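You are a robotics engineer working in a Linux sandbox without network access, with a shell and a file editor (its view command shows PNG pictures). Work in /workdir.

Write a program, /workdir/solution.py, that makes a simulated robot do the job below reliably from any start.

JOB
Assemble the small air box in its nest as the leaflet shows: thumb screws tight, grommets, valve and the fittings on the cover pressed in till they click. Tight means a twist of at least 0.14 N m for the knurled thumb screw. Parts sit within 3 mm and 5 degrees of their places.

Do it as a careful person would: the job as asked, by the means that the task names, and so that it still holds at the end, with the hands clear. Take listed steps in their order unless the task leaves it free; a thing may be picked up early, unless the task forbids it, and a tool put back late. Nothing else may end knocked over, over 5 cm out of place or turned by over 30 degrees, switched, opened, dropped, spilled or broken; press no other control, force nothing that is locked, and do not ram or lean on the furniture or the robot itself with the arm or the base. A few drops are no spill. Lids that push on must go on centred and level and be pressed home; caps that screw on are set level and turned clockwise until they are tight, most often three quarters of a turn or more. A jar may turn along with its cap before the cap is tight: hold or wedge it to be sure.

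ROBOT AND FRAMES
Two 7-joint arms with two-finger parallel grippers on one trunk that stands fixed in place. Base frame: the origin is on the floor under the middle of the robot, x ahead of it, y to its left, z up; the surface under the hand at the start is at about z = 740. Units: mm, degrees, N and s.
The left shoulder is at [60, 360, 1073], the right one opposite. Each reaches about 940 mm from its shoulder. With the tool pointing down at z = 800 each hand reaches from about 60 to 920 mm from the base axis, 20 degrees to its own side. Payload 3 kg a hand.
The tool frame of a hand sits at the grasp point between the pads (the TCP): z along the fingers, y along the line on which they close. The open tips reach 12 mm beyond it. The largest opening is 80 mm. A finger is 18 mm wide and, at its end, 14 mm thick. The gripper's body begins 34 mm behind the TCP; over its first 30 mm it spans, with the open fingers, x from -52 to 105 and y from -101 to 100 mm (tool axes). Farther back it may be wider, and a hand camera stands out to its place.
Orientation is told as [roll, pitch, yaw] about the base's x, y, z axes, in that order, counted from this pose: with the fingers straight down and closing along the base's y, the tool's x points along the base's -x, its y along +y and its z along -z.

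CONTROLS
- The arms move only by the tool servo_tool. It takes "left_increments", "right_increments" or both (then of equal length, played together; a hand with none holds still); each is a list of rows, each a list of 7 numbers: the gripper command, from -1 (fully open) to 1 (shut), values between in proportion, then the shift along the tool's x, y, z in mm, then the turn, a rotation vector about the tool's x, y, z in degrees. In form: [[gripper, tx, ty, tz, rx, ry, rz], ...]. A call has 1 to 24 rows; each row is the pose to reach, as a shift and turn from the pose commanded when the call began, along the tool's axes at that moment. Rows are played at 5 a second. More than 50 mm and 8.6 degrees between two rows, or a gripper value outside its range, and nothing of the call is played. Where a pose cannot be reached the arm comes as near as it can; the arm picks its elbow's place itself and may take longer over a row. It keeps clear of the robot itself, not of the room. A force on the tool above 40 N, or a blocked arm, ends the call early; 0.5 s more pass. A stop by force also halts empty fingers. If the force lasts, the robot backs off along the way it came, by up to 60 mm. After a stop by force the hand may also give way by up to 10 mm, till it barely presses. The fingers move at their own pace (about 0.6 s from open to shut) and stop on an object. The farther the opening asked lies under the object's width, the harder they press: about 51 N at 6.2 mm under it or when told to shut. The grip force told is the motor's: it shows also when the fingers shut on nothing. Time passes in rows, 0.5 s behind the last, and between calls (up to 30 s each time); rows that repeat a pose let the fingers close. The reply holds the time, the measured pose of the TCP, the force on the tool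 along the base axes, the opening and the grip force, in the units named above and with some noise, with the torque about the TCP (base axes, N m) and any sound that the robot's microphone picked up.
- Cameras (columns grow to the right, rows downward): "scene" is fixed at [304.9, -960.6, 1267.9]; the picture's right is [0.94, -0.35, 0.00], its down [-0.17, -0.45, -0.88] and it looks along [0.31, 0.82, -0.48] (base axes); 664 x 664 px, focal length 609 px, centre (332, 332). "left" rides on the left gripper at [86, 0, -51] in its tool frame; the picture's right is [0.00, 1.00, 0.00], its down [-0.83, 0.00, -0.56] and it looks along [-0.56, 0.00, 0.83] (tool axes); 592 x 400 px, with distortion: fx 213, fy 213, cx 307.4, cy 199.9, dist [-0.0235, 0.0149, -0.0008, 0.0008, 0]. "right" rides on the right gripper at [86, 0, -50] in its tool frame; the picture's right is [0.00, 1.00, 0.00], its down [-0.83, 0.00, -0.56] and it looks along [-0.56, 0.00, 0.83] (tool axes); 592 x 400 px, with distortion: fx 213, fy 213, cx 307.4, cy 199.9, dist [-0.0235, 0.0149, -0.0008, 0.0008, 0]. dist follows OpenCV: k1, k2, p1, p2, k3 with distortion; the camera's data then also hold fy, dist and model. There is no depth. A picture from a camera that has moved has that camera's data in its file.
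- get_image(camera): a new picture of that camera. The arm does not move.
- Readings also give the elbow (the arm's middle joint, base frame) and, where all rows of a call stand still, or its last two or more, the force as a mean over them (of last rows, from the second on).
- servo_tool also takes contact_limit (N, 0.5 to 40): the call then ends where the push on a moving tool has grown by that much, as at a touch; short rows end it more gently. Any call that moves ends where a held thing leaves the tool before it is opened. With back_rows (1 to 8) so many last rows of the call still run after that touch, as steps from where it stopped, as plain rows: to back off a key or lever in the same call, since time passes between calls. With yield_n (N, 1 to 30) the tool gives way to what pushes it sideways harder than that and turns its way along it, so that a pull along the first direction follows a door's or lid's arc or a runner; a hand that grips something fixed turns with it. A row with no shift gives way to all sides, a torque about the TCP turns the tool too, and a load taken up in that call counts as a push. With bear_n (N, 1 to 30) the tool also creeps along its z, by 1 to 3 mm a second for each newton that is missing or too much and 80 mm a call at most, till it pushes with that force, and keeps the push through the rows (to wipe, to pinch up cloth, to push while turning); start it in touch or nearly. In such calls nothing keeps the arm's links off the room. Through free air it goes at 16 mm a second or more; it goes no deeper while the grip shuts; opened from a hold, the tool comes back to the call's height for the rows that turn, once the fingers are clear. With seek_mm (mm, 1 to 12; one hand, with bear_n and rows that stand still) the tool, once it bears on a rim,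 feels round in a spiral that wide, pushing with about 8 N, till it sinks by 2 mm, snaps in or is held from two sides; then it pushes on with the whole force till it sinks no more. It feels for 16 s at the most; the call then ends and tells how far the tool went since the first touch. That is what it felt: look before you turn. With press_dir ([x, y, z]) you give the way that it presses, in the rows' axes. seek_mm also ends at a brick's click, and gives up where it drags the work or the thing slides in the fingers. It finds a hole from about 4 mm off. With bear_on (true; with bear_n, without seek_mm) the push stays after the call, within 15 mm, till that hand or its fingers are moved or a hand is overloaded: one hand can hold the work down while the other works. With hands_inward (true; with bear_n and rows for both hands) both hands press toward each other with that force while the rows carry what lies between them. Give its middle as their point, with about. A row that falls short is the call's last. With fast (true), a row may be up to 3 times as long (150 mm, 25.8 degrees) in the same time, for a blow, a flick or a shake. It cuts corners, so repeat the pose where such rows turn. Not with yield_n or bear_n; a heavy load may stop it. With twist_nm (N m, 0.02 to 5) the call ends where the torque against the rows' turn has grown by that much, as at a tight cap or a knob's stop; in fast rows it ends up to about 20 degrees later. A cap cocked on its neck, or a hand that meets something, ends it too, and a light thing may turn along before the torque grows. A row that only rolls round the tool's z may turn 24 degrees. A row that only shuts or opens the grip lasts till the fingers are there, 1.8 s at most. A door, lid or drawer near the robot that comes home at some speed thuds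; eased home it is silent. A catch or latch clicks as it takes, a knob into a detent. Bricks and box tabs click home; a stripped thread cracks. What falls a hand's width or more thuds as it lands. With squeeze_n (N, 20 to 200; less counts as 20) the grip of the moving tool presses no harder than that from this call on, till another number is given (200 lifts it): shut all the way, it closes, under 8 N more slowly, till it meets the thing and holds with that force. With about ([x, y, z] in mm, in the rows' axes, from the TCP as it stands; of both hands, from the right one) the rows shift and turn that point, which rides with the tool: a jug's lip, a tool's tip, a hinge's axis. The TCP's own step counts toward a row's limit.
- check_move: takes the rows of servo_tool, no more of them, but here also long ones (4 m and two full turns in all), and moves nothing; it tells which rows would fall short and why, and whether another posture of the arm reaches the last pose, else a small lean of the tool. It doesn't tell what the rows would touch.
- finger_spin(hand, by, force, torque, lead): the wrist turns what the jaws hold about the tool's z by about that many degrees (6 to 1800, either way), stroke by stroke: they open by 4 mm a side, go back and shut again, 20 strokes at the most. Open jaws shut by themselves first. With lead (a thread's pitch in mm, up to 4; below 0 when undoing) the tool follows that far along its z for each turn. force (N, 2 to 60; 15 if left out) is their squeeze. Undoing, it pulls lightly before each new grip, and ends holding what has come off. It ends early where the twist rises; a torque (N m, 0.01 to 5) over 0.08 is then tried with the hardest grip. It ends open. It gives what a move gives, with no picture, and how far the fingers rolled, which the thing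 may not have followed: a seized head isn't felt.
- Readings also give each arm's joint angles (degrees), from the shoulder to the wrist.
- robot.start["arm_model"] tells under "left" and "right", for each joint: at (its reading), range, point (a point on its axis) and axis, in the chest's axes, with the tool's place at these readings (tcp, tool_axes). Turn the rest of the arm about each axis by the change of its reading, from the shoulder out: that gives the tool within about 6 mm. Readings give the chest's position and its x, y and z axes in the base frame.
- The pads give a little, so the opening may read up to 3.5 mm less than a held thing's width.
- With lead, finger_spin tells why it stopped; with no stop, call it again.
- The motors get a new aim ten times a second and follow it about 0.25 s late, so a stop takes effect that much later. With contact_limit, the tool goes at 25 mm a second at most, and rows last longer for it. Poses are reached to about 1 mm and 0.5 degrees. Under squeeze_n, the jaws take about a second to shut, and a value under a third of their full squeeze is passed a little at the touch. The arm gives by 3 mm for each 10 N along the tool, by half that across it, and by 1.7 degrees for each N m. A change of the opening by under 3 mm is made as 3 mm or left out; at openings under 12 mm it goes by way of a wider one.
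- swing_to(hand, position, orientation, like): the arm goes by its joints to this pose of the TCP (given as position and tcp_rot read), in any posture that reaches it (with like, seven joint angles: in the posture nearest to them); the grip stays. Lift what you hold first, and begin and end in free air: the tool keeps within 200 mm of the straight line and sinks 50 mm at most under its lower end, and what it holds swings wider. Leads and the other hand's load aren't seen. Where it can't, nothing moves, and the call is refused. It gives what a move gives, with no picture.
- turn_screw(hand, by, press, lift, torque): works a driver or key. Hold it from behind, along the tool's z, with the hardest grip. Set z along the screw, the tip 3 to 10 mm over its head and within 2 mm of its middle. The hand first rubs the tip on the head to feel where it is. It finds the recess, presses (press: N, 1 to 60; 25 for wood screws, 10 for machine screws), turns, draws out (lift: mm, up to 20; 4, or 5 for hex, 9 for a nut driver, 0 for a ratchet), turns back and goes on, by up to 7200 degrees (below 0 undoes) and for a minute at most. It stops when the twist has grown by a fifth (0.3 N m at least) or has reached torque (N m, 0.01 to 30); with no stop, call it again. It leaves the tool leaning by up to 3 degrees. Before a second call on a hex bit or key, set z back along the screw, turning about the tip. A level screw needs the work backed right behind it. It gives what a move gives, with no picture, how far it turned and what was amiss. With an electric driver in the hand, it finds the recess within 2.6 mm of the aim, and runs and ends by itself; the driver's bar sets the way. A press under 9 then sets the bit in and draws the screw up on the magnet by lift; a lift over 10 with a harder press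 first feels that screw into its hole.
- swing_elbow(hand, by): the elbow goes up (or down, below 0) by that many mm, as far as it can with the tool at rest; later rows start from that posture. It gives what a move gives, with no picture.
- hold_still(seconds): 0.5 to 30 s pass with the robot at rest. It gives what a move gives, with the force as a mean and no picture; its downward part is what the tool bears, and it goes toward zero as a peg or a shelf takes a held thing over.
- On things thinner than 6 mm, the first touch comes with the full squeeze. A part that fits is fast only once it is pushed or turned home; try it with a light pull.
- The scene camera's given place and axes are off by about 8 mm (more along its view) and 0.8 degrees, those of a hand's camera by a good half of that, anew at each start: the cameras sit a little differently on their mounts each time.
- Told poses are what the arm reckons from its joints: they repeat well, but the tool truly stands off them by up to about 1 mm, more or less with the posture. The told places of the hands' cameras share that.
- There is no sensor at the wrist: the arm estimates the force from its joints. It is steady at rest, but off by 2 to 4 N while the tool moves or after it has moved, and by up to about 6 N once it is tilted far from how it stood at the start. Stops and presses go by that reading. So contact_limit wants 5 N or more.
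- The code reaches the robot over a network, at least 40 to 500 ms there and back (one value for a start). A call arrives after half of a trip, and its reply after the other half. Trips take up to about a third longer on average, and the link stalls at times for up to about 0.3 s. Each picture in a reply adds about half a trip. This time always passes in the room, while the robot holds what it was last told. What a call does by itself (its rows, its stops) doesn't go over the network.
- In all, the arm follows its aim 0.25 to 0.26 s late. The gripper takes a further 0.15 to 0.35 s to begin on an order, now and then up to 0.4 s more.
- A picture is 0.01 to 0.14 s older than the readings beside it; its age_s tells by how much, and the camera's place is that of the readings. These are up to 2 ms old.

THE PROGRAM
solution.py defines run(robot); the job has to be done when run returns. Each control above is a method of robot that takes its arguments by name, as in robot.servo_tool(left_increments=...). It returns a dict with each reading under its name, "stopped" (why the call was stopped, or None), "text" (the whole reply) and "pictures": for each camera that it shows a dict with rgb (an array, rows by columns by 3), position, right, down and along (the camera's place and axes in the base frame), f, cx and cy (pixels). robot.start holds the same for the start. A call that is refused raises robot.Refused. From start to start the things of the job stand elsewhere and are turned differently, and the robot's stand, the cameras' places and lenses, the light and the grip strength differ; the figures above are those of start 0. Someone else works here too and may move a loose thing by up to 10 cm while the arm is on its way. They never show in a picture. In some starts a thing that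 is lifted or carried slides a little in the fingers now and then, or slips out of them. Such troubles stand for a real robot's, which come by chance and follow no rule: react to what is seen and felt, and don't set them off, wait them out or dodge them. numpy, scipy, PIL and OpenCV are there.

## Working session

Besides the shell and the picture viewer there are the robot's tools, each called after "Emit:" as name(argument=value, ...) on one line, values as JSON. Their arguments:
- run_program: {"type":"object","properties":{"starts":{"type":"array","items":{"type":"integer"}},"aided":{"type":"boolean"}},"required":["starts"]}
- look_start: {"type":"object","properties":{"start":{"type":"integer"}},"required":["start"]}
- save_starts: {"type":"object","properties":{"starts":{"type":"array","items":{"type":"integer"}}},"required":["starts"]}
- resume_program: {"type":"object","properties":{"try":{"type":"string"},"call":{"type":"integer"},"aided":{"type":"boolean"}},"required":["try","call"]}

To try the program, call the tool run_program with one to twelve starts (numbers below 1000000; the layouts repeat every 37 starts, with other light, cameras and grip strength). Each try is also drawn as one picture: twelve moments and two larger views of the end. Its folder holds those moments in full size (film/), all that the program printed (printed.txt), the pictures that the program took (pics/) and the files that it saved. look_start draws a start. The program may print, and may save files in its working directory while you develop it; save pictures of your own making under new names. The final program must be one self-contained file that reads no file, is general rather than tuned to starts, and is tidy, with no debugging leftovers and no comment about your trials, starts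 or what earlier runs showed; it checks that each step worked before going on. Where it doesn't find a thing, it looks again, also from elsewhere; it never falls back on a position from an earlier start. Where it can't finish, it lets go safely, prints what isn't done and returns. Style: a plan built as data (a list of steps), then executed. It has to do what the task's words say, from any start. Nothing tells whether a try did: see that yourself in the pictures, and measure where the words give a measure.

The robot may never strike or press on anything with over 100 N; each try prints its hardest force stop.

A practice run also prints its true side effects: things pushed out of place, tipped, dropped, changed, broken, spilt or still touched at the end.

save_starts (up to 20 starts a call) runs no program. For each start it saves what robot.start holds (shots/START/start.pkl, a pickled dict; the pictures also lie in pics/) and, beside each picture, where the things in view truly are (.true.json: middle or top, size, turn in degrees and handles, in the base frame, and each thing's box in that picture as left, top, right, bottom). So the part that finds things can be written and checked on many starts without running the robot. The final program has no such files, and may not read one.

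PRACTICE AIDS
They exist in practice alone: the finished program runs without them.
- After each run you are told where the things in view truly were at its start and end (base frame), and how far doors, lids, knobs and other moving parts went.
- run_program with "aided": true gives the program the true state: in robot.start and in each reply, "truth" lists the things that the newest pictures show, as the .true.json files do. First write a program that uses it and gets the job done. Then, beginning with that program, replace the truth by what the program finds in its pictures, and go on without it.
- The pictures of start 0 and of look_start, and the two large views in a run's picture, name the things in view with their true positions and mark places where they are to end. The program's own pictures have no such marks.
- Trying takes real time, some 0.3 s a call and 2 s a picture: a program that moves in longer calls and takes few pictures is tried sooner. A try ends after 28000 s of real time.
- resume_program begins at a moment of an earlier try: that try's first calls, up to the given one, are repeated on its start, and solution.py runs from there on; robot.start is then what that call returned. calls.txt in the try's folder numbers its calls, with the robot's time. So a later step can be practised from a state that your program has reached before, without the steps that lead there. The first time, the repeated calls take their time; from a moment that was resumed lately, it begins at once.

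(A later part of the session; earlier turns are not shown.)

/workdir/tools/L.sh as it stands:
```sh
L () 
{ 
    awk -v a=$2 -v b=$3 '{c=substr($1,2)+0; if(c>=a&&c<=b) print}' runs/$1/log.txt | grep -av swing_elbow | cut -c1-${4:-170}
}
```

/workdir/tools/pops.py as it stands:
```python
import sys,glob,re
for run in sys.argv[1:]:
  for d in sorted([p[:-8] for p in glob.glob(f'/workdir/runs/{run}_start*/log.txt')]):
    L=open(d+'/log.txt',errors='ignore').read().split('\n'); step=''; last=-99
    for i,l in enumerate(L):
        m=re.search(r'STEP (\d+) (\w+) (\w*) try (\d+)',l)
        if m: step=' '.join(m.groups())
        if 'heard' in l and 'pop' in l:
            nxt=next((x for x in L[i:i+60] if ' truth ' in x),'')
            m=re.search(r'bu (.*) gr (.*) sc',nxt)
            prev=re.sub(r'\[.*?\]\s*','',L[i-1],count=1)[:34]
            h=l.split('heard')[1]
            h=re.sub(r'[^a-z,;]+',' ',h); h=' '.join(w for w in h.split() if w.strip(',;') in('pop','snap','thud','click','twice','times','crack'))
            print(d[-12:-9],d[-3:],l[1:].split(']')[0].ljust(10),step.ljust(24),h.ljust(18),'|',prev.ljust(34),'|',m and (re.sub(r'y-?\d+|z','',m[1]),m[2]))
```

```bash
cd /workdir && python tools/pops.py 074; cat src/80_run.py; for s in 168 169 170 171 172 173 174 175 176 177; do grep -a "STEP\|SETBACK" runs/074_start$s/log.txt | wc -l; done
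```

```text
074 168 1163 1789s 30 fit_part screw 1      pop, pop           | load [-0.4 -0.1  0.6] [ 0.4 -0.9 - | ('770 771', '766 766')
074 171 335 528s   9 fit_part bush 1        pop                | feel -0.2 z796.0 xy[-0.5  0.2]     | ('772 771', '767 766 766')
074 174 683 1255s  16 press valve 1         snap, pop          | feel 9.2 z787.2 xy[-0.4  0.7] touc | ('', '')
074 176 677 1130s  16 press valve 1         snap, pop          | feel 9.7 z787.7 xy[0.4 0.3] touch  | ('771 772 771', '766 767 766')
074 177 408 596s   11 fit_part bush 1       pop                | feel -0.3 z795.8 xy[ 0.  -0.3]     | ('746 771 771', '766 766')

# ------------------------------------------------------------------- the plan

@dataclass(frozen=True, eq=False)
class Step:
    action: object
    seat: Seat = None

    def __str__(self):
        return self.action.__name__.replace("_", " ") + (f" ({self.seat.kind})" if self.seat else "")


def steps(seats, *actions):
    return [Step(action, seat) for seat in seats for action in actions]


GROMMETS = [Seat("grommet", "housing", flat(*ear, 17), entry=7.8, let_go=3, push=30, rest=1.5) for ear in EARS]
BUSHES = [Seat("bush", "housing", flat(*ear, 18.5), entry=16.9, let_go=10, push=30) for ear in EARS]
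BAFFLE = Seat("baffle", "housing", flat(-18, 0, 11), entry=22.3, let_go=2.5)
VALVE = Seat("valve", "housing", flat(*VALVE_BOSS, 12), entry=7.3, let_go=1, push=30, rest=5.1)
GRID = Seat("grid", "housing", flat(0, 0, 33.7), entry=28.3, let_go=3)
FILTER = Seat("filter", "housing", flat(0, 0, 44), entry=18, let_go=3)
COVER = Seat("cover", "housing", flat(0, 0, 63.1), entry=4.5, let_go=2.2)
SCREWS = [Seat("screw", "cover", flat(*LUGS[k], -0.6), entry=10.6, let_go=8.2) for k in (0, 3, 1, 2)]
FITTINGS = [Seat("bung", "cover", flat(*BUNG_BOSS, 24), entry=7.5, let_go=2, push=30, rest=5.6),
            Seat("elbow", "cover", flat(*ELBOW_BOSS, 24, 180), entry=7.5, let_go=2, push=30, rest=5.6),
            Seat("sensor", "cover", flat(*SENSOR_BOSS, 25.1, -90), entry=6.6, let_go=2, push=30, rest=4.5),
            Seat("straightener", "cover", flat(*TUBE, 43.9), entry=13.7, let_go=2, push=8),
            Seat("cap", "cover", flat(*TUBE, 48.1), entry=9.5, let_go=2, push=30, rest=1.3)]
MEND = Step(Job.mend)

PLAN = [
    Step(Job.survey),
    *steps(GROMMETS, Job.fit_part, Job.press),
    *steps(BUSHES, Job.fit_part, Job.press),
    MEND,
    *steps([BAFFLE], Job.fit_part),
    *steps([VALVE], Job.fit_part, Job.press),
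    *steps(BUSHES, Job.inspect),
    *steps([GRID, FILTER, COVER], Job.fit_part),
    *steps(SCREWS, Job.locate_base, Job.fit_part, Job.start_screw),
    *steps(SCREWS, Job.tighten),
    *steps(FITTINGS, Job.fit_part, Job.press),
    *steps(BUSHES, Job.inspect),
    Step(Job.hands_clear),
]
ATTEMPTS = 10


def attempt(job, step):
    """Carries out a step, or else recovers from the setback. A pop calls for mending before the work goes on."""
    troubles = (Setback, job.arms[0].robot.Refused)
    try:
        step.action(job, *[step.seat] * bool(step.seat))
        job.done.add(step)
    except troubles as setback:
        print(f"{step}: {setback}")
        job.tries[step] += ATTEMPTS if isinstance(setback, DeadEnd) else 1
        with contextlib.suppress(*troubles):
            job.recover()
            if job.tries[step] in (3, 6) and step.action is Job.fit_part:
                job.review()
    if job.heard.popped and MEND in job.done and job.faults[MEND] < ATTEMPTS:
        job.faults[MEND] += 1
        job.done.remove(MEND)


def run(robot):
    job = Job(robot, Counter(step.seat.kind for step in PLAN if step.action is Job.fit_part))
    while (to_do := [step for step in PLAN if step not in job.done]) and job.tries[to_do[0]] < ATTEMPTS:
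        attempt(job, to_do[0])
    if to_do:
        attempt(job, PLAN[-1])
        print("Not done:", ", ".join(str(step) for step in PLAN if step not in job.done))
    else:
        print("The air box is assembled.")
55
58
55
37
58
53
27
57
55
18
```

```bash
cd /workdir && cat src/40_arm.py
```

```text
# ---------------------------------------------------------------------- arms

class Chain:
    """An arm with its elbow up. A posture is the forearm's bearing and dip and the three angles of the wrist."""

    def __init__(self, start, side):
        model = start["arm_model"][side]
        points, axes, tcp = (np.array(model[key]) for key in ("point", "axis", "tcp"))
        self.shoulder = start["chest position"] + points[1] @ start["chest axes"]
        self.upper, self.fore = np.linalg.norm(points[3] - points[[1, 4]], axis=1)
        self.crank = np.degrees(np.arcsin(np.linalg.norm(np.cross(unit(points[4] - points[3]), axes[4]))))
        self.length, self.offset = abs((tcp - points[5]) @ axes[6]), np.linalg.norm(np.cross(tcp - points[5], axes[6]))
        self.side, self.sense = np.sign(self.shoulder[1]), np.sign(axes[6] @ model["tool_axes"][2])
        self.rolls = np.sort(self.sense * np.array(model["range"][6]))

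    def solve(self, poses):
        """The postures for tool poses, and about how many degrees each is from a limit (below 0: out of reach)."""
        along = poses[:, :3, 2]
        hub = poses[:, :3, 3] - self.length * along - self.shoulder
        out = unit(hub * (1, 1, 0))
        for _ in range(10):
            wrist = hub - self.offset * out
            span, bearing = np.linalg.norm(wrist, axis=1), np.arctan2(wrist[:, 1], wrist[:, 0])
            corner = np.arccos(np.clip((span ** 2 + self.fore ** 2 - self.upper ** 2) / (2 * span * self.fore), -1, 1))
            dip = corner - np.arcsin(wrist[:, 2] / span) + np.radians(self.crank)
            forearm = np.c_[np.cos(dip) * np.cos(bearing), np.cos(dip) * np.sin(bearing), -np.sin(dip)]
            out = forearm + out * (self.offset * np.cos(dip) / np.hypot(wrist[:, 0], wrist[:, 1]))[:, None]
            out = unit(out - along * np.sum(out * along, 1, keepdims=True))
        bearing, dip, hinge = np.degrees(bearing), np.degrees(dip), np.cross(out, along)[:, None]
        before, after = (hinge @ turn(Z, bearing) @ turn(Y, 90 + dip))[:, 0], (hinge @ poses[:, :3, :3])[:, 0]
        twist, bend, roll = np.degrees([np.arctan2(-before[:, 0], before[:, 1]),
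                                        np.arctan2(np.sum(forearm * out, 1), np.sum(forearm * along, 1)),
                                        np.arctan2(after[:, 0], after[:, 1])])
        roll = (roll - self.rolls.mean() + 180) % 360 + self.rolls.mean() - 180
        room = np.min([roll - self.rolls[0] - 3, self.rolls[1] - 3 - roll, 130 - abs(twist), bend - abs(twist) / 9, 160 - bend,
                       (self.upper + self.fore - 2 - span) / 2, (span - 220) / 2,
                       (self.side * poses[:, 1, 3] + 300) / 4, (self.side * (hub + self.shoulder)[:, 1] + 190) / 4,
                       90 - 30 * np.linalg.norm(hub - self.offset * out - wrist, axis=1)], axis=0)
        return np.c_[bearing, dip, twist, bend, roll], room

    def leeway(self, poses):
        """The same measure for tool poses together with the way down to them."""
        (low, room), (high, above) = self.solve(poses), self.solve(raised(poses, 60))
        return np.minimum(np.minimum(room, above), 45 - abs(low - high).max(1) / 2)

    def can_follow(self, poses):
        """Whether the arm gets from the first pose through the others, without flipping its wrist."""
        postures, room = self.solve(np.array(poses))
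        return room[1:].min() > min(room[0], 0) - 2 and abs(np.diff(postures, axis=0)).max() < 60

    def sweep(self, A, B, via=(), step=45):
        """Poses from A (left out) to B by way of some points, with the wrist's joints turning evenly."""
        (a, b), corners = self.solve(np.array([A, B]))[0], np.array([A[:3, 3], *via, B[:3, 3]])
        marks = np.cumsum([0, *np.linalg.norm(np.diff(corners, axis=0), axis=1)])
        for count in itertools.count(int(marks[-1] / step) + 1):
            t = np.linspace(0, 1, count + 1)
            bearing, dip, twist, bend, roll = (a + (b - a) * t[:, None]).T
            R = turn(Z, bearing) @ turn(Y, 90 + dip) @ turn(Z, twist) @ turn(Y, bend) @ turn(Z, roll)
            if np.linalg.norm(rotvec(R[1:] @ np.swapaxes(R[:-1], 1, 2)), axis=1).max() < 8 and abs(b - a).max() < 10 * count:
                return list(frame(np.column_stack([np.interp(t * marks[-1], marks, c) for c in corners.T]), R)[1:])


def between(A, B, mm=45.0, degrees=8.0):
    """Poses from A (left out) to B along the straight way."""
    distance, turned = gap(A, B)
    t = np.linspace(0, 1, int(np.ceil(max(distance / mm, turned / degrees, 1))) + 1)[1:, None]
    way = Rotation.from_rotvec(rotvec(A[:3, :3].T @ B[:3, :3]) * t, degrees=True).as_matrix()
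    return list(frame(A[:3, 3] + (B[:3, 3] - A[:3, 3]) * t, A[:3, :3] @ way))


class Setback(Exception):
    """Something did not go as planned."""


class Lost(Setback):
    """A part is no longer in the hand."""


class DeadEnd(Setback):
    """Trying again would not help."""


@dataclass
class Hearing:
    """What the microphone has picked up: a part clicks as it goes home, and pops as it comes out again."""
    clicked: bool = False
    popped: bool = False
    loose: int = 0          # the pops that no click has made up for

    def note(self, reply):
        for sound in re.findall("snap|click|pop", str(reply.get("heard"))):
            if sound == "pop":
                self.popped, self.loose = True, self.loose + 1
            else:
                self.clicked, self.loose = True, max(self.loose - 1, 0)


class Arm:
    """An arm and its hand. What the hand holds is a thing whose pose is in the tool frame."""

    def __init__(self, robot, side, heard):
        self.robot, self.side, self.heard = robot, side, heard
        self.chain, self.rig = Chain(robot.start, side), Rig()
        self.held, self.width, self.gripped = None, 0.0, 0.0     # also how wide it is there, and the opening that held it
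        self.home = frame((360, self.chain.side * 470, 1010), DOWN)
        self.read(robot.start)
        self.asked, self.first_joints = self.opening, self.joints

    @property
    def pose(self):
        return shifted(self.told, self.rig.offset)

    @property
    def parked(self):
        return gap(self.pose, self.home)[0] < 20

    @property
    def holding(self):
        return self.grip_force > 2 and self.opening > self.gripped - 3

    def read(self, reply):
        rpy = Rotation.from_euler("xyz", reply[self.side + "_tcp_rot"], degrees=True)
        self.told = frame(reply[self.side + "_position"], rpy.as_matrix() @ DOWN)
        self.opening, self.grip_force, self.torque, self.elbow, self.joints = (
            reply[self.side + key] for key in ("_gripper_width", "_finger_force", "_ft_torque", "_elbow", "_joint angles"))
        self.trouble = reply.get("stopped") or next((key for key in reply if "out of reach" in key), "")
        self.heard.note(reply)
        self.reply = reply

    def rows(self, poses):
        steps = inverse(self.pose) @ np.array(poses)
        rows = np.c_[np.full(len(steps), 1 - self.asked / 40), steps[:, :3, 3], rotvec(steps[:, :3, :3])]
        return {self.side + "_increments": rows.tolist()}

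    def play(self, poses, opening=None, **options):
        """Runs through the poses. False if the arm was stopped or fell short."""
        self.asked = self.asked if opening is None else float(np.clip(opening, 0, 80))
        poses = between(self.pose, poses[0], 48, 8.3) + poses[1:]
        for first in range(0, len(poses), 24):
            self.read(self.robot.servo_tool(**self.rows(poses[first:first + 24]), **options))
            if self.trouble:
                return False
        return True

    def follow(self, poses, opening=None):
        """Runs through poses in free air and comes to rest at the last. It goes on if the load has only slid."""
        for _ in range(3):
            arrived = self.play(poses + poses[-1:], opening)
            if self.held and not self.holding:
                raise Lost(f"the {self.held.kind} has slipped from the hand")
            if arrived:
                return
            if "left the tool" not in self.trouble:
                break
            here = np.argmin([sum(gap(self.pose, pose)) for pose in poses])
            poses = between(self.pose, poses[here], 30) + poses[here + 1:]
        raise Setback(f"the {self.side} arm stopped: {self.trouble}")

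    def move(self, pose, opening=None, speed=150.0):
        self.follow(between(self.pose, pose, speed / 5), opening)

    def settle(self, pose):
        """Goes to a pose close by and takes out what the move leaves over."""
        for _ in range(3):
            if gap(self.pose, pose)[0] > 0.3:
                self.move(pose)

    def feel(self, pose, speed=11.0):
        """Goes slowly to a pose below, or till the hand touches something. Tells by how much it stays too high."""
        self.play(between(self.pose, pose, speed / 5) + [pose], contact_limit=6)
        return self.pose[2, 3] - pose[2, 3]

    def bear(self, force, rows=6, **options):
        """Pushes straight down with a force. The arm gives twice as much along the tool as across."""
        self.play([self.pose] * rows, bear_n=force, press_dir=unit(-self.pose[2, :3] * (1, 1, 2)).tolist(), **options)

    def spin(self, degrees):
        """Runs a screw in with the fingers. True if it has come to a stop."""
        self.read(self.robot.finger_spin(hand=self.side, by=degrees, force=15, torque=0.18, lead=0.8))
        self.asked = self.opening
        return "twist" in self.trouble

    def twirl(self, top):
        """Turns a screw by most of a turn, with the shut fingertips bearing on it. Tells how high over the top they met it."""
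        def over(height):
            return frame(top[:3, 3] + height * Z, turn(Z, heading(self.pose) - heading(top)) @ top[:3, :3])

        self.roll_to(self.chain.sense * (self.chain.rolls[0] + 12))
        high = self.feel(over(-9)) - 9
        if -7.5 < high < 4:
            self.play([self.pose @ flat(0, 0, 0, roll) for roll in (8, *range(31, 300, 22))], bear_n=6)
        self.move(over(high + 3))
        return high

    def roll_to(self, reading):
        """Rolls the hand till its last joint is back at a reading."""
        rolls = np.linspace(0, self.chain.sense * (reading - self.joints[6]), int(abs(reading - self.joints[6]) / 22) + 2)
        self.follow([self.pose @ flat(0, 0, 0, roll) for roll in rolls[1:]])

    def raise_elbow(self):
        """The elbow strays sideways over many moves. This brings it back up, with the tool at rest."""
        aside = turn(Z, self.chain.solve(self.pose[None])[0][0, 0]) @ Y
        for _ in range(2):
            if abs((self.elbow - self.chain.shoulder) @ aside) > 45:
                self.read(self.robot.swing_elbow(hand=self.side, by=300))

    def unwind(self):
        """Rises as far as it can, and swings home into the kind of posture that it began with."""
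        for _ in range(int((self.home[2, 3] - self.pose[2, 3]) / 45)):
            self.play([raised(self.pose, 45)])
        self.read(self.robot.swing_to(hand=self.side, position=self.home[:3, 3].tolist(), orientation=[0, 0, 0],
                                      like=self.first_joints))

    def jaws(self, opening, **options):
        self.play([self.pose], opening, **options)

    def squash(self, width):
        """Closes the jaws on a soft part: enough to hold it, but not so far that it is squeezed out. True if that worked."""
        opening = 0.6 * width + 2.5
        for _ in range(3):
            calm = all([self.play([self.pose], opening, squeeze_n=30) for _ in range(2)]) and self.opening > 0.68 * width
            if calm and self.grip_force > 3.8:
                return self.opening < width + 2.5
            opening += -1.2 if calm else 1.2
            self.jaws(width + 5)
        return False

    def look(self):
        reply = self.robot.get_image(camera=self.side)
        self.heard.note(reply)
        return View(reply["pictures"][self.side], self.rig, self.told, self.opening)
```

```bash
cd /workdir && . tools/L.sh; L 074_start168 1140 1260 200 | cut -c1-220 | head -120
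```

```text
[1140 1762s]     feel -0.1 z756.5 xy[-0.   0.1] 
[1142 1763s]      stopped: stopped in row 1 (right hand): the held thing left the tool; the commanded pose is now the measured one
[1143 1765s]     grip True w20.8/21.3 gf39.3
[1145 1767s]     load [-0.2  0.   0.5] [ 0.  -1.4  0. ] s0.61 w20.8 gf39.4
[1145 1767s]   insert
[1149 1775s]     load [-0.3 -0.1  0.6] [-0.3 -0.4  0.3] s0.46 w20.8 gf39.6
[1149 1775s]     sighted cover [ 0.6 -0.1 -0.3] 0.2 s0.47 n1
[1153 1780s]     feel 0.4 z859.1 xy[-0.5  0.7] 
[1157 1785s]     feel 0.2 z852.0 xy[0.5 1.1] 
[1161 1788s]     load [-0.4 -0.1  0.6] [ 0.4 -0.9 -0.5] s0.40 w20.8 gf39.6
[1163 1789s]      heard pop, pop
[1163 1791s]   released at [ 69.6 -75.1  70.3] tilt 1.0
[1164 1791s]       truth insert bu z770y-164 z771y96 gr 766 766 sc 483,-71,824t0 483,69,822t0 637,-70,822t0 co 560,0,832 ho 560,0
[1165 1791s]       truth  bu z770y-163 z771y96 gr 766 766 sc 483,-71,824t0 483,69,822t0 637,-70,822t0 co 560,0,832 ho 560,0
[1165 1791s] STEP 13 mend  try 1 cpu 195
[1172 1805s]   inspected bush[525.2 117.9 771.2] t0 s0.75 [-117.8  -34.6   18.7]
[1182 1822s]   inspected bush[ 524.6 -116.8  770.2] t0 s0.26 [116.9 -35.3  17.7]
[1189 1834s]   inspected bush[ 594.2 -118.3  772.3] t0 s0.67 [118.5  34.2  19.8]
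[1189 1834s]   stance left d0y-90
[1194 1845s]     feel 3.8 z795.3 xy[ 0.2 -0.6] touch
[1195 1847s]     bear(30, 8) d[0.9 0.2 0.1] z795.4 F[-8.1  5.5 30.8]
[1196 1849s]   stance right d0y90
[1202 1862s]     feel 0.0 z791.5 xy[ 0.4 -0.3] 
[1212 1880s]   measured bush[ 526.3 -117.3  770. ] t8 s0.00 local [117.4 -33.7  30. ] moved 1.2 8 (was s0.62)
[1212 1880s]   REFUTED bush[ 526.  -117.9  771. ] t0 s0.62
[1212 1880s] !! mend: the bush does not sit as deep as it should
[1214 1882s]       truth  bu z771y96 z772y73 gr 766 767 sc 483,-70,824t0 483,70,822t0 637,-70,822t0 co 561,0,832 ho 
[1214 1882s] STEP 4 press grommet try 1 cpu 198
[1214 1882s]   stance right d0y90
[1219 1889s]   inspected grommet[ 527.2 -119.1  769.2] t0 s0.20 [119.2 -32.8  20.2]
[1229 1906s]   measured grommet[ 528.7 -120.6  769.9] t0 s0.19 local [120.7 -31.2  29.9] moved 5.5 0 (was s0.26)
[1229 1906s]   REFUTED grommet[ 526.  -117.9  766. ] t0 s0.26
[1229 1906s] !! press (grommet): the grommet has left its place
[1231 1908s]       truth  bu z771y96 z772y73 gr 766 767 sc 483,-70,824t0 483,70,822t0 637,-70,822t0 co 561,0,832 ho 
[1231 1908s] STEP 3 fit_part grommet try 2 cpu 200
[1231 1908s]   look over [ 376.  676. -268.   32.]
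[1250 1935s]   measured bung[ 616.2 -206.6  750.5] t0 s0.60 local [206.8  56.2  10.5] moved 0.5 0 (was s0.64)
[1250 1935s]   measured straightener[ 560.3 -183.8  753. ] t0 s0.61 local [184.    0.3  13. ] moved 0.1 0 (was s0.67)
[1250 1935s]   stock(8 views): grommet[555.  -43.6 852.3] t0 s0.35 bush[ 504.6 -195.1  745.8] t80 s0.53 sensor[631.7 -24.2 761.9] t29 s0.32 | missing []
[1256 1961s]   measured grommet[551.  -37.5 853.7] t40 s0.37 local [ 37.7  -8.9 113.7] moved 7.4 40 (was s0.35)
```

```bash
cd /workdir && grep -a "STEP\|SETBACK\|heard" runs/074_start168/log.txt | cut -c1-200 | tail -60
```

```text
[100 158s] STEP 1 fit_part grommet try 1 cpu 47
[133 206s] STEP 2 press grommet try 1 cpu 51
[137 212s]      heard snap
[140 216s] STEP 3 fit_part grommet try 1 cpu 52
[325 436s] STEP 3 fit_part grommet try 2 cpu 67
[369 498s] STEP 4 press grommet try 1 cpu 72
[374 509s]      heard snap
[377 513s] STEP 5 fit_part grommet try 1 cpu 73
[510 754s] STEP 6 press grommet try 1 cpu 122
[515 766s]      heard snap
[518 769s] STEP 7 fit_part bush try 1 cpu 122
[557 830s] STEP 8 press bush try 1 cpu 125
[564 841s] STEP 9 fit_part bush try 1 cpu 125
[608 904s] STEP 10 press bush try 1 cpu 129
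[615 918s] STEP 11 fit_part bush try 1 cpu 129
[690 1059s] STEP 12 press bush try 1 cpu 156
[697 1071s] STEP 13 mend  try 1 cpu 156
[699 1072s] STEP 14 fit_part baffle try 1 cpu 156
[738 1128s] STEP 15 fit_part valve try 1 cpu 163
[778 1190s] STEP 16 press valve try 1 cpu 166
[783 1197s]      heard snap
[786 1201s] STEP 17 inspect bush try 1 cpu 166
[792 1208s] STEP 18 inspect bush try 1 cpu 166
[800 1222s] STEP 19 inspect bush try 1 cpu 167
[807 1230s] STEP 20 fit_part grid try 1 cpu 167
[853 1308s] STEP 21 fit_part filter try 1 cpu 171
[895 1371s] STEP 22 fit_part cover try 1 cpu 174
[938 1437s] STEP 23 locate_base screw try 1 cpu 177
[950 1452s] STEP 24 fit_part screw try 1 cpu 178
[994 1516s] STEP 25 start_screw screw try 1 cpu 182
[1014 1562s] STEP 26 locate_base screw try 1 cpu 183
[1022 1572s] STEP 27 fit_part screw try 1 cpu 183
[1074 1647s] STEP 28 start_screw screw try 1 cpu 188
[1094 1689s] STEP 29 locate_base screw try 1 cpu 188
[1106 1704s] STEP 30 fit_part screw try 1 cpu 189
[1163 1789s]      heard pop, pop
[1165 1791s] STEP 13 mend  try 1 cpu 195
[1214 1882s] STEP 4 press grommet try 1 cpu 198
[1231 1908s] STEP 3 fit_part grommet try 2 cpu 200
[1397 2202s] STEP 4 press grommet try 2 cpu 266
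[1402 2213s]      heard snap
[1404 2216s] STEP 9 fit_part bush try 1 cpu 266
[1490 2323s] STEP 10 press bush try 1 cpu 270
[1496 2333s] STEP 13 mend  try 2 cpu 270
[1497 2333s] STEP 18 inspect bush try 1 cpu 270
[1503 2343s] STEP 31 start_screw screw try 1 cpu 271
[1522 2382s] STEP 32 locate_base screw try 1 cpu 271
[1532 2393s] STEP 33 fit_part screw try 1 cpu 272
[1618 2545s] STEP 34 start_screw screw try 1 cpu 297
[1643 2598s] STEP 35 tighten screw try 1 cpu 298
[1691 2699s] STEP 36 tighten screw try 1 cpu 298
[1693 2700s] STEP 36 tighten screw try 2 cpu 298
[1695 2701s] STEP 36 tighten screw try 3 cpu 298
[1696 2701s] STEP 36 tighten screw try 4 cpu 298
[1697 2701s] STEP 36 tighten screw try 5 cpu 299
[1698 2701s] STEP 36 tighten screw try 6 cpu 299
[1699 2701s] STEP 36 tighten screw try 7 cpu 299
[1700 2701s] STEP 36 tighten screw try 8 cpu 299
[1701 2701s] STEP 36 tighten screw try 9 cpu 299
[1702 2701s] STEP 36 tighten screw try 10 cpu 299
```

```bash
cd /workdir && . tools/L.sh; L 074_start168 1255 1704 200 | grep -av "feel\|load" | cut -c1-230 | head -150
```

```text
[1256 1961s]   measured grommet[551.  -37.5 853.7] t40 s0.37 local [ 37.7  -8.9 113.7] moved 7.4 40 (was s0.35)
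[1266 1979s]   measured grommet[550.8 -37.9 853.6] t39 s0.30 local [ 38.   -9.1 113.6] moved 7.3 39 (was s0.35)
[1266 1979s]   REFUTED grommet[555.  -43.6 852.3] t0 s0.35
[1266 1979s]   look over [ 440.  740. -150.  150.]
[1285 2002s]   measured sensor[631.8 -29.7 761.3] t0 s0.29 local [29.9 71.9 21.3] moved 5.5 29 (was s0.32)
[1285 2002s]   stock(8 views): grommet[480.   58.4 769.3] t90 s0.33 sensor[486.2  -0.5 762.1] t17 s0.47 | missing []
[1295 2036s]   measured grommet[485.8  55.  772.6] t90 s0.22 local [-54.9 -74.   32.6] moved 7.5 167 (was s0.33)
[1295 2036s]   REFUTED grommet[480.   58.4 769.3] t90 s0.33
[1295 2036s]   look over [ 440.  740. -410. -110.]
[1317 2071s]   measured bung[ 616.1 -206.6  750.5] t0 s0.62 local [206.8  56.1  10.5] moved 0.4 0 (was s0.64)
[1317 2071s]   measured straightener[ 560.2 -183.9  753. ] t0 s0.57 local [184.    0.2  13. ] moved 0.2 0 (was s0.67)
[1317 2071s]   measured bush[ 504.4 -195.3  745.8] t80 s0.66 local [195.4 -55.6   5.8] moved 0.2 0 (was s0.53)
[1317 2071s]   stock(8 views): | missing ['grommet']
[1317 2071s]   look over [ 212.  510. -150.  150.]
[1338 2106s]   measured sensor[482.2  13.6 761.4] t36 s0.36 local [-13.5 -77.7  21.4] moved 14.7 53 (was s0.47)
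[1338 2106s]   stock(8 views): sensor[485.6  76.8 855.2] t23 s0.32 | missing ['grommet']
[1338 2106s]   look over [ 212.  510. -410. -110.]
[1356 2142s]   stock(8 views): grommet[ 304.4 -201.4  750.8] t90 s0.57 | missing []
[1362 2155s]   measured grommet[ 304.5 -201.8  750.8] t90 s0.49 local [ 201.7 -255.5   10.8] moved 0.4 1 (was s0.57)
[1362 2155s]   way R w22/36 d30y80-u60y-90 t0H (1.9/3.0)
[1369 2167s]      stopped: stopped in row 1 (right hand): the held thing left the tool; the commanded pose is now the measured one
[1369 2169s]       squash 15.5 w15.0 gf6.6
[1370 2170s]       squash 15.5 w15.0 gf6.3
[1372 2172s]       squash 16.7 w17.0 gf3.6
[1373 2173s]       squash 16.7 w17.0 gf2.9
[1375 2176s]       squash 15.5 w15.5 gf5.5
[1376 2176s]       squash 15.5 w15.5 gf6.1
[1376 2176s]     grip True w15.5/21.6 gf6.1
[1378 2178s]   insert
[1381 2186s]     sighted housing [ 0.9 -0.5  0.3] -0.0 s0.57 n1
[1385 2189s]     sighted housing [ 0.8 -0.2  0.2] -0.0 s0.53 n1
[1395 2202s]   released at [117.9 -32.7  18.7] tilt 0.1
[1396 2202s]       truth insert bu z771y96 z772y73 gr 767 766 767 sc 483,-70,824t0 483,70,822t0 637,-70,822t0 co 561,0,832 ho 560,0
[1397 2202s]       truth  bu z771y96 z772y73 gr 767 766 767 sc 483,-70,824t0 483,70,822t0 637,-70,822t0 co 561,0,832 ho 560,0
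[1397 2202s] STEP 4 press grommet try 2 cpu 266
[1397 2202s]   stance right d0y90
[1402 2213s]      heard snap
[1402 2215s]     bear(30, 8) d[ 0.1  0.1 -1.5] z787.0 F[-11.8  -7.8  31.2]
[1404 2216s]       truth  bu z771y96 z772y73 gr 766 766 767 sc 483,-70,824t0 483,70,822t0 637,-70,822t0 co 561,0,832 ho 
[1404 2216s] STEP 9 fit_part bush try 1 cpu 266
[1412 2227s]   measured bush[ 504.6 -194.9  745.8] t80 s0.64 local [195.  -55.5   5.8] moved 0.2 0 (was s0.53)
[1412 2227s]   way R w13/27 u35y-87-d45y105 t0H (0.6/1.2)
[1423 2249s]     grip True w12.8/13.4 gf23.2
[1425 2250s]   insert
[1428 2257s]     sighted housing [1.6 1.6 0.4] -0.4 s0.46 n1
[1431 2260s]     sighted housing [1.4 1.5 0.4] -0.5 s0.46 n1
[1467 2299s]     sighted housing [1.8 1.9 0.2] -0.5 s0.44 n1
[1471 2303s]     sighted housing [0.9 0.9 0.1] -0.1 s0.45 n1
[1488 2323s]   released at [115.8 -35.1  28.7] tilt 0.2
[1489 2323s]       truth insert bu z781y-26 z771y96 z772y73 gr 766 766 767 sc 483,-70,824t0 483,70,822t0 637,-70,822t0 co 561,0,832 ho 
[1490 2323s]       truth  bu z781y-26 z771y96 z772y73 gr 766 766 767 sc 483,-70,824t0 483,70,822t0 637,-70,822t0 co 561,0,832 ho 
[1490 2323s] STEP 10 press bush try 1 cpu 270
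[1490 2323s]   stance right d0y90
[1494 2332s]     bear(30, 8) d[  0.1  -0.2 -11.6] z795.0 F[-6.  -7.2 30.1]
[1496 2333s]       truth  bu z771y-23 z771y96 z772y73 gr 766 766 767 sc 483,-70,824t0 483,70,822t0 637,-70,822t0 co 560,0,832 ho 
[1496 2333s] STEP 13 mend  try 2 cpu 270
[1497 2333s]       truth  bu z771y-23 z771y96 z772y73 gr 766 766 767 sc 483,-70,824t0 483,70,822t0 637,-70,822t0 co 560,0,832 ho 
[1497 2333s] STEP 18 inspect bush try 1 cpu 270
[1502 2342s]   inspected bush[ 526.4 -117.3  770.6] t0 s0.67 [117.4 -33.5  18.1]
[1503 2343s] STEP 31 start_screw screw try 1 cpu 271
[1503 2343s]   stance right d0y-45
[1506 2346s]     sighted nest [ 0.2 -0.3 -0.4] 0.0 s0.74 n1
[1511 2359s]     twirl -0.1
[1515 2370s]     twirl -0.8
[1519 2380s]     twirl -1.3
[1521 2381s]       truth  bu z771y96 z772y73 gr 766 766 767 sc 483,-71,822t0 483,69,822t0 637,-70,822t0 co 560,0,832 ho 
[1522 2382s] STEP 32 locate_base screw try 1 cpu 271
[1531 2392s]     sighted housing [-0.1 -0.  -0.3] 0.2 s0.55 n3
[1531 2392s]   seat cover [0.1 0.  0.4] tilt 0.1 yaw 0.04
[1532 2393s] STEP 33 fit_part screw try 1 cpu 272
[1543 2414s]   measured screw[715.5 168.6 750.6] t90 s0.52 local [-168.3  155.7   10.6] moved 0.5 0 (was s0.49)
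[1543 2414s]   way L w11/16 u0y22-u15y-90 t75 (4.3/4.3) > L w21/35 u30y90-d45y-75 t0H (0.4/1.0)
[1554 2452s]     grip True w9.5/11.0 gf42.1
[1556 2454s]   set_down
[1561 2464s]   released at [-409.4   81.2    2.3] tilt 75.2
[1571 2481s]   measured screw[644.7 429.4 747.9] t75 s0.46 local [-429.2   85.1    7.9] moved 4.1 9 (was s0.41)
[1584 2497s]   measured screw[644.7 429.4 747.7] t75 s0.48 local [-429.2   85.1    7.7] moved 4.1 8 (was s0.41)
[1584 2497s]   way L w21/35 u30y82-d45y-75 t0H (0.4/1.0)
[1595 2517s]      stopped: stopped in row 1 (left hand): the held thing left the tool; the commanded pose is now the measured one
[1596 2519s]     grip True w20.8/21.3 gf39.1
[1598 2521s]   insert
[1601 2529s]     sighted cover [-0.4 -0.8  0.1] 0.1 s0.51 n1
[1615 2544s]   released at [-69.6  76.1  70.5] tilt 0.6
[1616 2544s]       truth insert bu z771y96 z771y-22 z772y73 gr 766 766 767 sc 483,-70,822t0 483,70,822t0 637,-70,822t0 637,70,824t0 co 560,0,832 ho 
[1617 2544s]       truth  bu z771y96 z771y-22 z772y73 gr 766 766 767 sc 483,-70,822t0 483,70,822t0 637,-70,822t0 637,70,824t0 co 560,0,832 ho 
[1618 2545s] STEP 34 start_screw screw try 1 cpu 297
[1618 2545s]   stance left d0y-120
[1623 2551s]     sighted nest [-0.4  0.3 -0.2] 0.0 s0.78 n1
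[1628 2563s]     twirl -0.2
[1632 2574s]     twirl -0.6
[1636 2584s]     twirl -1.1
[1640 2595s]     twirl -1.4
[1642 2597s]       truth  bu z771y96 z771y-23 z772y73 gr 766 766 767 sc 483,-70,822t0 483,70,822t0 637,-70,822t0 637,70,822t0 co 560,0,832 ho 
[1643 2598s] STEP 35 tighten screw try 1 cpu 298
[1643 2598s]   stance right d0y15
[1649 2608s]     sighted nest [ 0.5  0.3 -0.1] -0.1 s0.72 n1
[1654 2621s]     twirl -1.5
[1658 2632s]     twirl -2.3
[1662 2642s]     twirl -2.9
[1666 2652s]     twirl -3.5
[1670 2663s]     twirl -4.2
[1672 2667s]     jaws 32 tz0.19
[1678 2673s]      stopped: stopped in row 1 (right hand): the held thing left the tool; the commanded pose is now the measured one
[1679 2675s]     grip True w20.8/21.3 gf39.2
[1680 2675s]      stopped: the twist at the wrist rose to the torque asked for
[1680 2688s]     spin 18.0 z841.5 other [0.3, 0.4, -0.1]
[1681 2688s]     jaws 32 tz0.05
[1685 2693s]     grip True w20.8/21.3 gf39.1
[1686 2694s]     jaws 0 tz0.18
[1687 2694s]      stopped: stopped in row 3 (right hand): the torque grew by the amount asked; the commanded pose is now the measured one
[1687 2695s]     turn 4 tz0.17 gf38.5
[1688 2697s]     turn -343 tz-0.16 gf39.6
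[1689 2698s]     jaws 32 tz0.06
[1690 2698s]       truth  bu z771y96 z772y73 gr 766 766 767 sc 483,-70,822t0 483,70,822t0 637,-70,819t0 637,70,822t0 co 561,0,832 ho 
[1691 2699s] STEP 36 tighten screw try 1 cpu 298
[1691 2699s]   stance left False
[1691 2699s] !! tighten (screw): there is no room for the hand at a screw
[1693 2700s]       truth  bu z771y96 z772y73 gr 766 766 767 sc 483,-70,822t0 483,70,822t0 637,-70,819t0 637,70,822t0 co 561,0,832 ho 
[1693 2700s] STEP 36 tighten screw try 2 cpu 298
[1693 2700s]   stance left False
[1693 2700s] !! tighten (screw): there is no room for the hand at a screw
[1695 2701s]       truth  bu z771y96 z772y73 gr 766 766 767 sc 483,-70,822t0 483,70,822t0 637,-70,819t0 637,70,822t0 co 561,0,832 ho 
[1695 2701s] STEP 36 tighten screw try 3 cpu 298
[1695 2701s]   stance left False
[1695 2701s] !! tighten (screw): there is no room for the hand at a screw
[1696 2701s]       truth  bu z771y96 z772y73 gr 766 766 767 sc 483,-70,822t0 483,70,822t0 637,-70,819t0 637,70,822t0 co 561,0,832 ho 
[1696 2701s] STEP 36 tighten screw try 4 cpu 298
[1696 2701s]   stance left False
[1696 2701s] !! tighten (screw): there is no room for the hand at a screw
[1697 2701s]       truth  bu z771y96 z772y73 gr 766 766 767 sc 483,-70,822t0 483,70,822t0 637,-70,819t0 637,70,822t0 co 561,0,832 ho 
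[1697 2701s] STEP 36 tighten screw try 5 cpu 299
[1697 2701s]   stance left False
[1697 2701s] !! tighten (screw): there is no room for the hand at a screw
[1698 2701s]       truth  bu z771y96 z772y73 gr 766 766 767 sc 483,-70,822t0 483,70,822t0 637,-70,819t0 637,70,822t0 co 561,0,832 ho 
[1698 2701s] STEP 36 tighten screw try 6 cpu 299
[1698 2701s]   stance left False
[1698 2701s] !! tighten (screw): there is no room for the hand at a screw
[1699 2701s]       truth  bu z771y96 z772y73 gr 766 766 767 sc 483,-70,822t0 483,70,822t0 637,-70,819t0 637,70,822t0 co 561,0,832 ho 
[1699 2701s] STEP 36 tighten screw try 7 cpu 299
[1699 2701s]   stance left False
[1699 2701s] !! tighten (screw): there is no room for the hand at a screw
[1700 2701s]       truth  bu z771y96 z772y73 gr 766 766 767 sc 483,-70,822t0 483,70,822t0 637,-70,819t0 637,70,822t0 co 561,0,832 ho 
[1700 2701s] STEP 36 tighten screw try 8 cpu 299
[1700 2701s]   stance left False
[1700 2701s] !! tighten (screw): there is no room for the hand at a screw
[1701 2701s]       truth  bu z771y96 z772y73 gr 766 766 767 sc 483,-70,822t0 483,70,822t0 637,-70,819t0 637,70,822t0 co 561,0,832 ho 
[1701 2701s] STEP 36 tighten screw try 9 cpu 299
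[1701 2701s]   stance left False
[1701 2701s] !! tighten (screw): there is no room for the hand at a screw
[1702 2701s]       truth  bu z771y96 z772y73 gr 766 766 767 sc 483,-70,822t0 483,70,822t0 637,-70,819t0 637,70,822t0 co 561,0,832 ho 
```

```bash
cd /workdir && cat src/65_bench.py
```

```text
# ------------------------------------------------------------------ the bench

OPTICS = np.array([(0, 1, 0), (-0.83, 0, -0.56), (-0.56, 0, 0.83)])     # a hand camera's right, down and along
SIGHT = turn(Y, -20) @ Z        # the middle of what it sees beyond the fingers
HAND = np.vstack([BODY[::3], finger_points(80)[::9], finger_points(12)[::9]])
HEADROOM = 66                   # an empty hand travels this far over the table at least, clear of anything not yet seen
LOW = 24                        # a load travels this far over the bare table
ROUNDABOUTS = ([], [(-215, -135)], [(215, -135)], [(-215, -135), (150, -135)], [(215, -135), (-150, -135)],
               [(-215, 65)], [(215, 65)], [(0, -150)])      # points by way of which it may go, in the housing's frame
FIXED = ("housing", "nest", *SCENERY)


def viewpoint(eye, yaw, lean):
    R = turn(Z, yaw) @ turn(Y, lean) @ DOWN
    return frame(eye - R @ CAMERA, R)


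class Bench:
    """What is known of the things on the bench, and the means to get about among them and to look at them."""

    def __init__(self, robot, wanted):
        self.wanted, self.heard = wanted, Hearing()
        self.arms = [Arm(robot, side, self.heard) for side in ("left", "right")]
        self.things, self.fitted, self.refuted, self.last_seen = [], {}, [], {}
        self.obscure = set()        # kinds of which the whole bench has shown no clear one

    @property
    def whole(self):
        x, y = self.the("housing").pose[:2, 3]
        return x - 290, x + 380, y - 590, y + 500

    def around(self, point, reach):
        """The part of the table within reach of a point."""
        x, y = self.the("housing").pose[:2, 3]
        return max(point[0] - reach, x - 348), min(point[0] + reach, x + 430), max(point[1] - reach, y - 735), min(point[1] + reach, y + 735)

    def the(self, kind):
        return next(t for t in self.things if t.kind == kind)

    def loose(self, kind=None):
        return [t for t in self.things if t.kind not in FIXED and t not in self.fitted.values() and kind in (None, t.kind)]

    def missing(self, kind):
        return self.wanted[kind] - sum(t.kind == kind for t in self.things)

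    def beside(self, thing):
        return [t for t in self.things if t is not thing and np.linalg.norm(t.middle - thing.middle) < t.shape.radius + thing.shape.radius + 50]

    def relief(self, *without):
        return Relief(t for t in self.things if t not in without)

    def nearer_arm(self, point):
        return self.arms[int(point[1] < self.the("housing").pose[1, 3])]

    def other(self, arm):
        return self.arms[arm is self.arms[0]]

    @staticmethod
    def clear(poses, points, relief):
        lowest = np.min(poses[:, 2, :3] @ points.T, 1) + poses[:, 2, 3]
        return (relief.spare(poses, points, 24) > 12) & (lowest > TABLE + HEADROOM)

    def high_ways(self, arm, goal, points, relief):
        """Ways from over the hand to over a goal at one height, the lowest first."""
        detour = frame((450, (arm.pose[1, 3] + goal[1, 3]) / 2, 0), DOWN)
        for via, height in itertools.product(([], [detour]), np.arange(TABLE + HEADROOM, 1100, 15)):
            corners = [raised(T, max(height - T[2, 3], 0)) for T in (arm.pose, *via, goal)]
            poses = np.array(corners[:1] + [T for pair in itertools.pairwise(corners) for T in arm.chain.sweep(*pair)])
            if self.clear(poses, points, relief).all():
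                yield poses

    def low_ways(self, arm, goal, points, relief):
        """Slow ways that keep close over the bench, those first on which a load has least far to fall."""
        ways = []
        for via in ROUNDABOUTS:
            via = [place(self.the("housing").pose, (*point, 50)) for point in via]
            poses = np.array([arm.pose] + arm.chain.sweep(arm.pose, goal, via, 20))
            over_table, rows = Relief().spare(poses, points, 0), np.arange(len(poses))
            needed = poses[:, 2, 3] + np.maximum(12 - relief.spare(poses, points, 24), LOW - over_table)
            needed[[0, -1]] = np.maximum(needed, poses[:, 2, 3])[[0, -1]]
            lifts = np.max(needed - 14 * abs(rows - rows[:, None]), 1) - poses[:, 2, 3]
            ways.append((np.sum((over_table + lifts) ** 2), shifted(poses, lifts[:, None] * Z)))
        yield from (poses for _, poses in sorted(ways, key=lambda way: way[0]))

    def cross(self, arm, goal, opening):
        """Up, across and down."""
        room = arm, goal, np.vstack([HAND, arm.held.skin[::5]]) if arm.held else HAND, self.relief()
        ways = self.high_ways(*room), self.low_ways(*room)
        for poses in itertools.chain(*(ways[::-1] if arm.held else ways)):
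            up, down = between(arm.pose, poses[0], 30), between(poses[-1], goal, 30)
            if arm.chain.can_follow([arm.pose, *up, *poses, *down]):
                if poses[0, 2, 3] > arm.pose[2, 3] + 0.1:
                    arm.follow(up)
                arm.raise_elbow()
                return arm.follow([*poses[1:], *[poses[-1], *down] * int(poses[-1, 2, 3] > goal[2, 3] + 0.1)], opening)
        raise Setback(f"no way for the {arm.side} hand")

    def go(self, arm, goal, opening=None):
        """Takes the hand to a goal. An arm that is stuck at its limits starts again from home."""
        try:
            self.cross(arm, goal, opening)
        except Setback as setback:
            if isinstance(setback, Lost) or "out of reach" not in arm.trouble and arm.chain.leeway(arm.pose[None])[0] > 3:
                raise
            arm.unwind()
            self.cross(arm, goal, opening)

    def park(self, arm):
        if not arm.parked:
            self.go(arm, arm.home, 80)
            if abs(arm.joints[2]) > 45:
                arm.unwind()

    def travel(self, arm, goal, opening=None):
        """One arm works at a time: the other makes way first. An arm whose shoulder has wound up goes by way of home."""
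        self.park(self.other(arm))
        if abs(arm.joints[2]) > 110 and not arm.held:
            self.park(arm)
        self.go(arm, goal, opening)

    def look_round(self, arm, points, distances, count, relief):
        """So many pictures that show the points well and from different sides."""
        cells = np.unique(np.round((points - points.mean(0))[:, :2] / (0.45 * distances[0])), axis=0, return_inverse=True)[1].ravel()
        aims = np.array([points[cells == k].mean(0) for k in range(cells.max() + 1)])
        R = (turn(Z, np.arange(0, 360, 30))[:, None] @ turn(Y, np.array([-25, -8, 10])) @ DOWN).reshape(-1, 3, 3)
        tools = np.concatenate([frame(aims[:, None] - R @ (CAMERA + d * SIGHT), R).reshape(-1, 4, 4) for d in distances])
        tools = tools[(arm.chain.solve(tools)[1] > 8) & self.clear(tools, HAND, self.relief())]
        postures, points = arm.chain.solve(np.concatenate([tools, [arm.pose]]))[0], points.astype("f4")
        rays = points - (tools[:, None, :3, :3] @ CAMERA + tools[:, None, :3, 3]).astype("f4")
        right, down, along = np.moveaxis(rays @ (tools[:, :3, :3] @ OPTICS.T).astype("f4"), -1, 0)
        shown = (abs(right) < 1.05 * along) & (down > -0.8 * along) & (down < 0.22 * along)
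        for share in (0.03, 0.06, 0.1, 0.15, 0.21, 0.28, 0.4):
            shown &= relief.at(points - share * rays) < points[:, 2] - share * rays[..., 2]
        worth, rays = shown * np.minimum(distances[0] / np.linalg.norm(rays, axis=-1), 1) ** 2, unit(rays)
        gains, chosen = worth / (1 + abs(postures[:-1] - postures[-1]).max(1, keepdims=True) / 500).astype("f4"), []
        while len(chosen) < count and gains.any():
            chosen.append(np.argmax(gains.sum(1)))
            gains *= 1 - worth[chosen[-1]] * (0.3 + 0.7 * np.sum(rays * rays[chosen[-1]], -1).clip(0) ** 6)
            gains[chosen[-1]] = 0
        views, here = [], -1
        while chosen:
            here = min(chosen, key=lambda c: max(gap(arm.pose, tools[c])[0] / 5, *abs(postures[c] - postures[here])))
            chosen.remove(here)
            with contextlib.suppress(Setback):
                self.travel(arm, tools[here], 80)
                views.append(arm.look())
        return views

    def look_over(self, box, distance, count, arms):
        """Pictures of a region, each arm taking the part on its side."""
        relief, points = self.relief(), lattice(box, [8], distance / 6).reshape(-1, 3).astype(float)
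        points = points[Relief(t for t in self.things if t.kind in SCENERY).at(points, 10) == TABLE]
        points[:, 2] += relief.at(points)
        shares = [points[[len(arms) == 1 or self.nearer_arm(p) is arm for p in points]] for arm in arms]
        return [view for arm, share in zip(arms, shares) if len(share)
                for view in self.look_round(arm, share, (distance, 1.3 * distance), round(count * len(share) / len(points)), relief)]

    def survey(self):
        """Finds the nest, corrects the cameras on it, and finds the parts."""
        views = []
        for arm, ys in ((self.arms[1], (-140, 30)), (self.arms[0], (300, 120)), (self.arms[1], (-330, -60))):
            for x, y in ((470, ys[0]), (600, ys[0]), (600, ys[1]), (470, ys[1])):
                self.travel(arm, viewpoint((x, y, TABLE + 220), 0, 15), 80)
                views.append(arm.look())
            station = find_station(views)
            if station[1].score > LIKELY:
                break
        else:
            raise Setback("the housing is not to be seen")
        self.things = station + [Thing("room", SHAPES["room"], station[0].pose)] \
            + [Thing("leaflet", SHAPES["leaflet"], station[0].pose @ flat(x, 230, 0)) for x in (-28, 28)]
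        views += self.look_over(self.whole, 225, 40, self.arms[::-1])
        calibrate(station, views_by(station[1], views))
        self.the("room").pose, leaflet = station[0].pose, find_leaflet(views, station[0].pose)
        if leaflet.score > LIKELY:      # or else all the space in which it may stand is kept clear of
            self.things[3:] = [leaflet]
        self.take_stock(views, self.whole)

    def take_stock(self, views, box, first=None):
        """Forgets the loose things that pictures of a region don't bear out, and looks in them for those that are missing."""
        for thing in self.loose():
            inside = np.all((box[::2] < thing.middle[:2] - 10) & (thing.middle[:2] + 10 < box[1::2]))
            if inside and self.measured(thing, views).score < (LIKELY if thing.kind in LARGE else CLEAR):
                self.forget(thing)
        for kind in (k for k in LARGE if k in self.wanted and self.missing(k)):
            thing = find_large(kind, views, self.things)
            if thing and thing.score > LIKELY:
                self.things.append(thing)
        wanted = {k: self.missing(k) for k in sorted(SMALL, key=lambda k: k != first)}
        self.things += find_small(wanted, views, self.things, box, self.refuted)

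    def measured(self, thing, views):
        """A loose thing as new pictures show it."""
        others = self.beside(thing)
        views = nearest_views(thing, views, 5, others)
        if thing.kind in LARGE:
            return fit(thing, views, others, (9, 6, 4, 3, 2, 1.5))
        relief = self.relief(thing)
        best, centre = at_rest(judged(fit(thing, views, others), views, others, relief), views, others, relief), thing.skin.mean(0)
        for _ in range(2):      # it may have rolled a little
            best = max(best, best_near(thing.kind, centre, views, others, relief), key=lambda t: t.score)
            if best.score > 0.5 or np.linalg.norm(best.skin.mean(0) - centre) < 3:
                break
            centre = best.skin.mean(0)
        return best

    def forget(self, thing):
        self.things.remove(thing)
        self.last_seen[thing.kind] = thing.middle

    def refute(self, thing):
        self.forget(thing)
        self.refuted.append(thing)

    def examine(self, arm, thing):
        """Has a close look at a loose thing, and at what stands beside it. False if that doesn't bear it out."""
        distances = np.array((150, 190, 240) if thing.shape.radius > 50 else (125, 155, 195, 250))
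        seen, views, least = thing, [], LIKELY if thing.kind in self.obscure or thing.kind in LARGE else CLEAR
        for count, farther in ((3, 0), (4, 12)):
            views += self.look_round(arm, seen.skin[::len(seen.skin) // 30], distances + farther, count, self.relief(thing))
            seen = self.measured(thing, views)
            if not 0.27 < seen.score < 0.46:
                break
        for other in set(self.beside(thing)) & set(self.loose()):
            other.pose = self.sighted(other, views).pose
        if seen.score < least:
            self.refute(thing)
            return False
        thing.pose, thing.score = seen.pose, seen.score
        return True

    def sighted(self, thing, views):
        """A thing whose pose is known well, as the hand sees it from where it is now."""
        seen = fit(thing, views, self.beside(thing), (4, 3, 2, 1.5), NEARLY, thing)
        return seen if seen.score > LIKELY and gap(seen.pose, thing.pose)[0] < 4 else thing

    def search(self, kind):
        """Looks for a part, first where one was last seen and then all over the bench. Pauses after each patch."""
        origin = self.the("housing").middle
        last = self.last_seen.get(kind, origin)
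        patches = [origin + (x, y, 0) for x in (-200, 30, 260) for y in range(-520, 521, 260)]
        for middle in [last] * (kind in self.last_seen) + sorted(patches, key=lambda p: np.linalg.norm(p - last)):
            box = self.around(middle, 150)
            self.take_stock(self.look_over(box, 175, 8, [self.nearer_arm(middle)]), box, kind)
            yield
```

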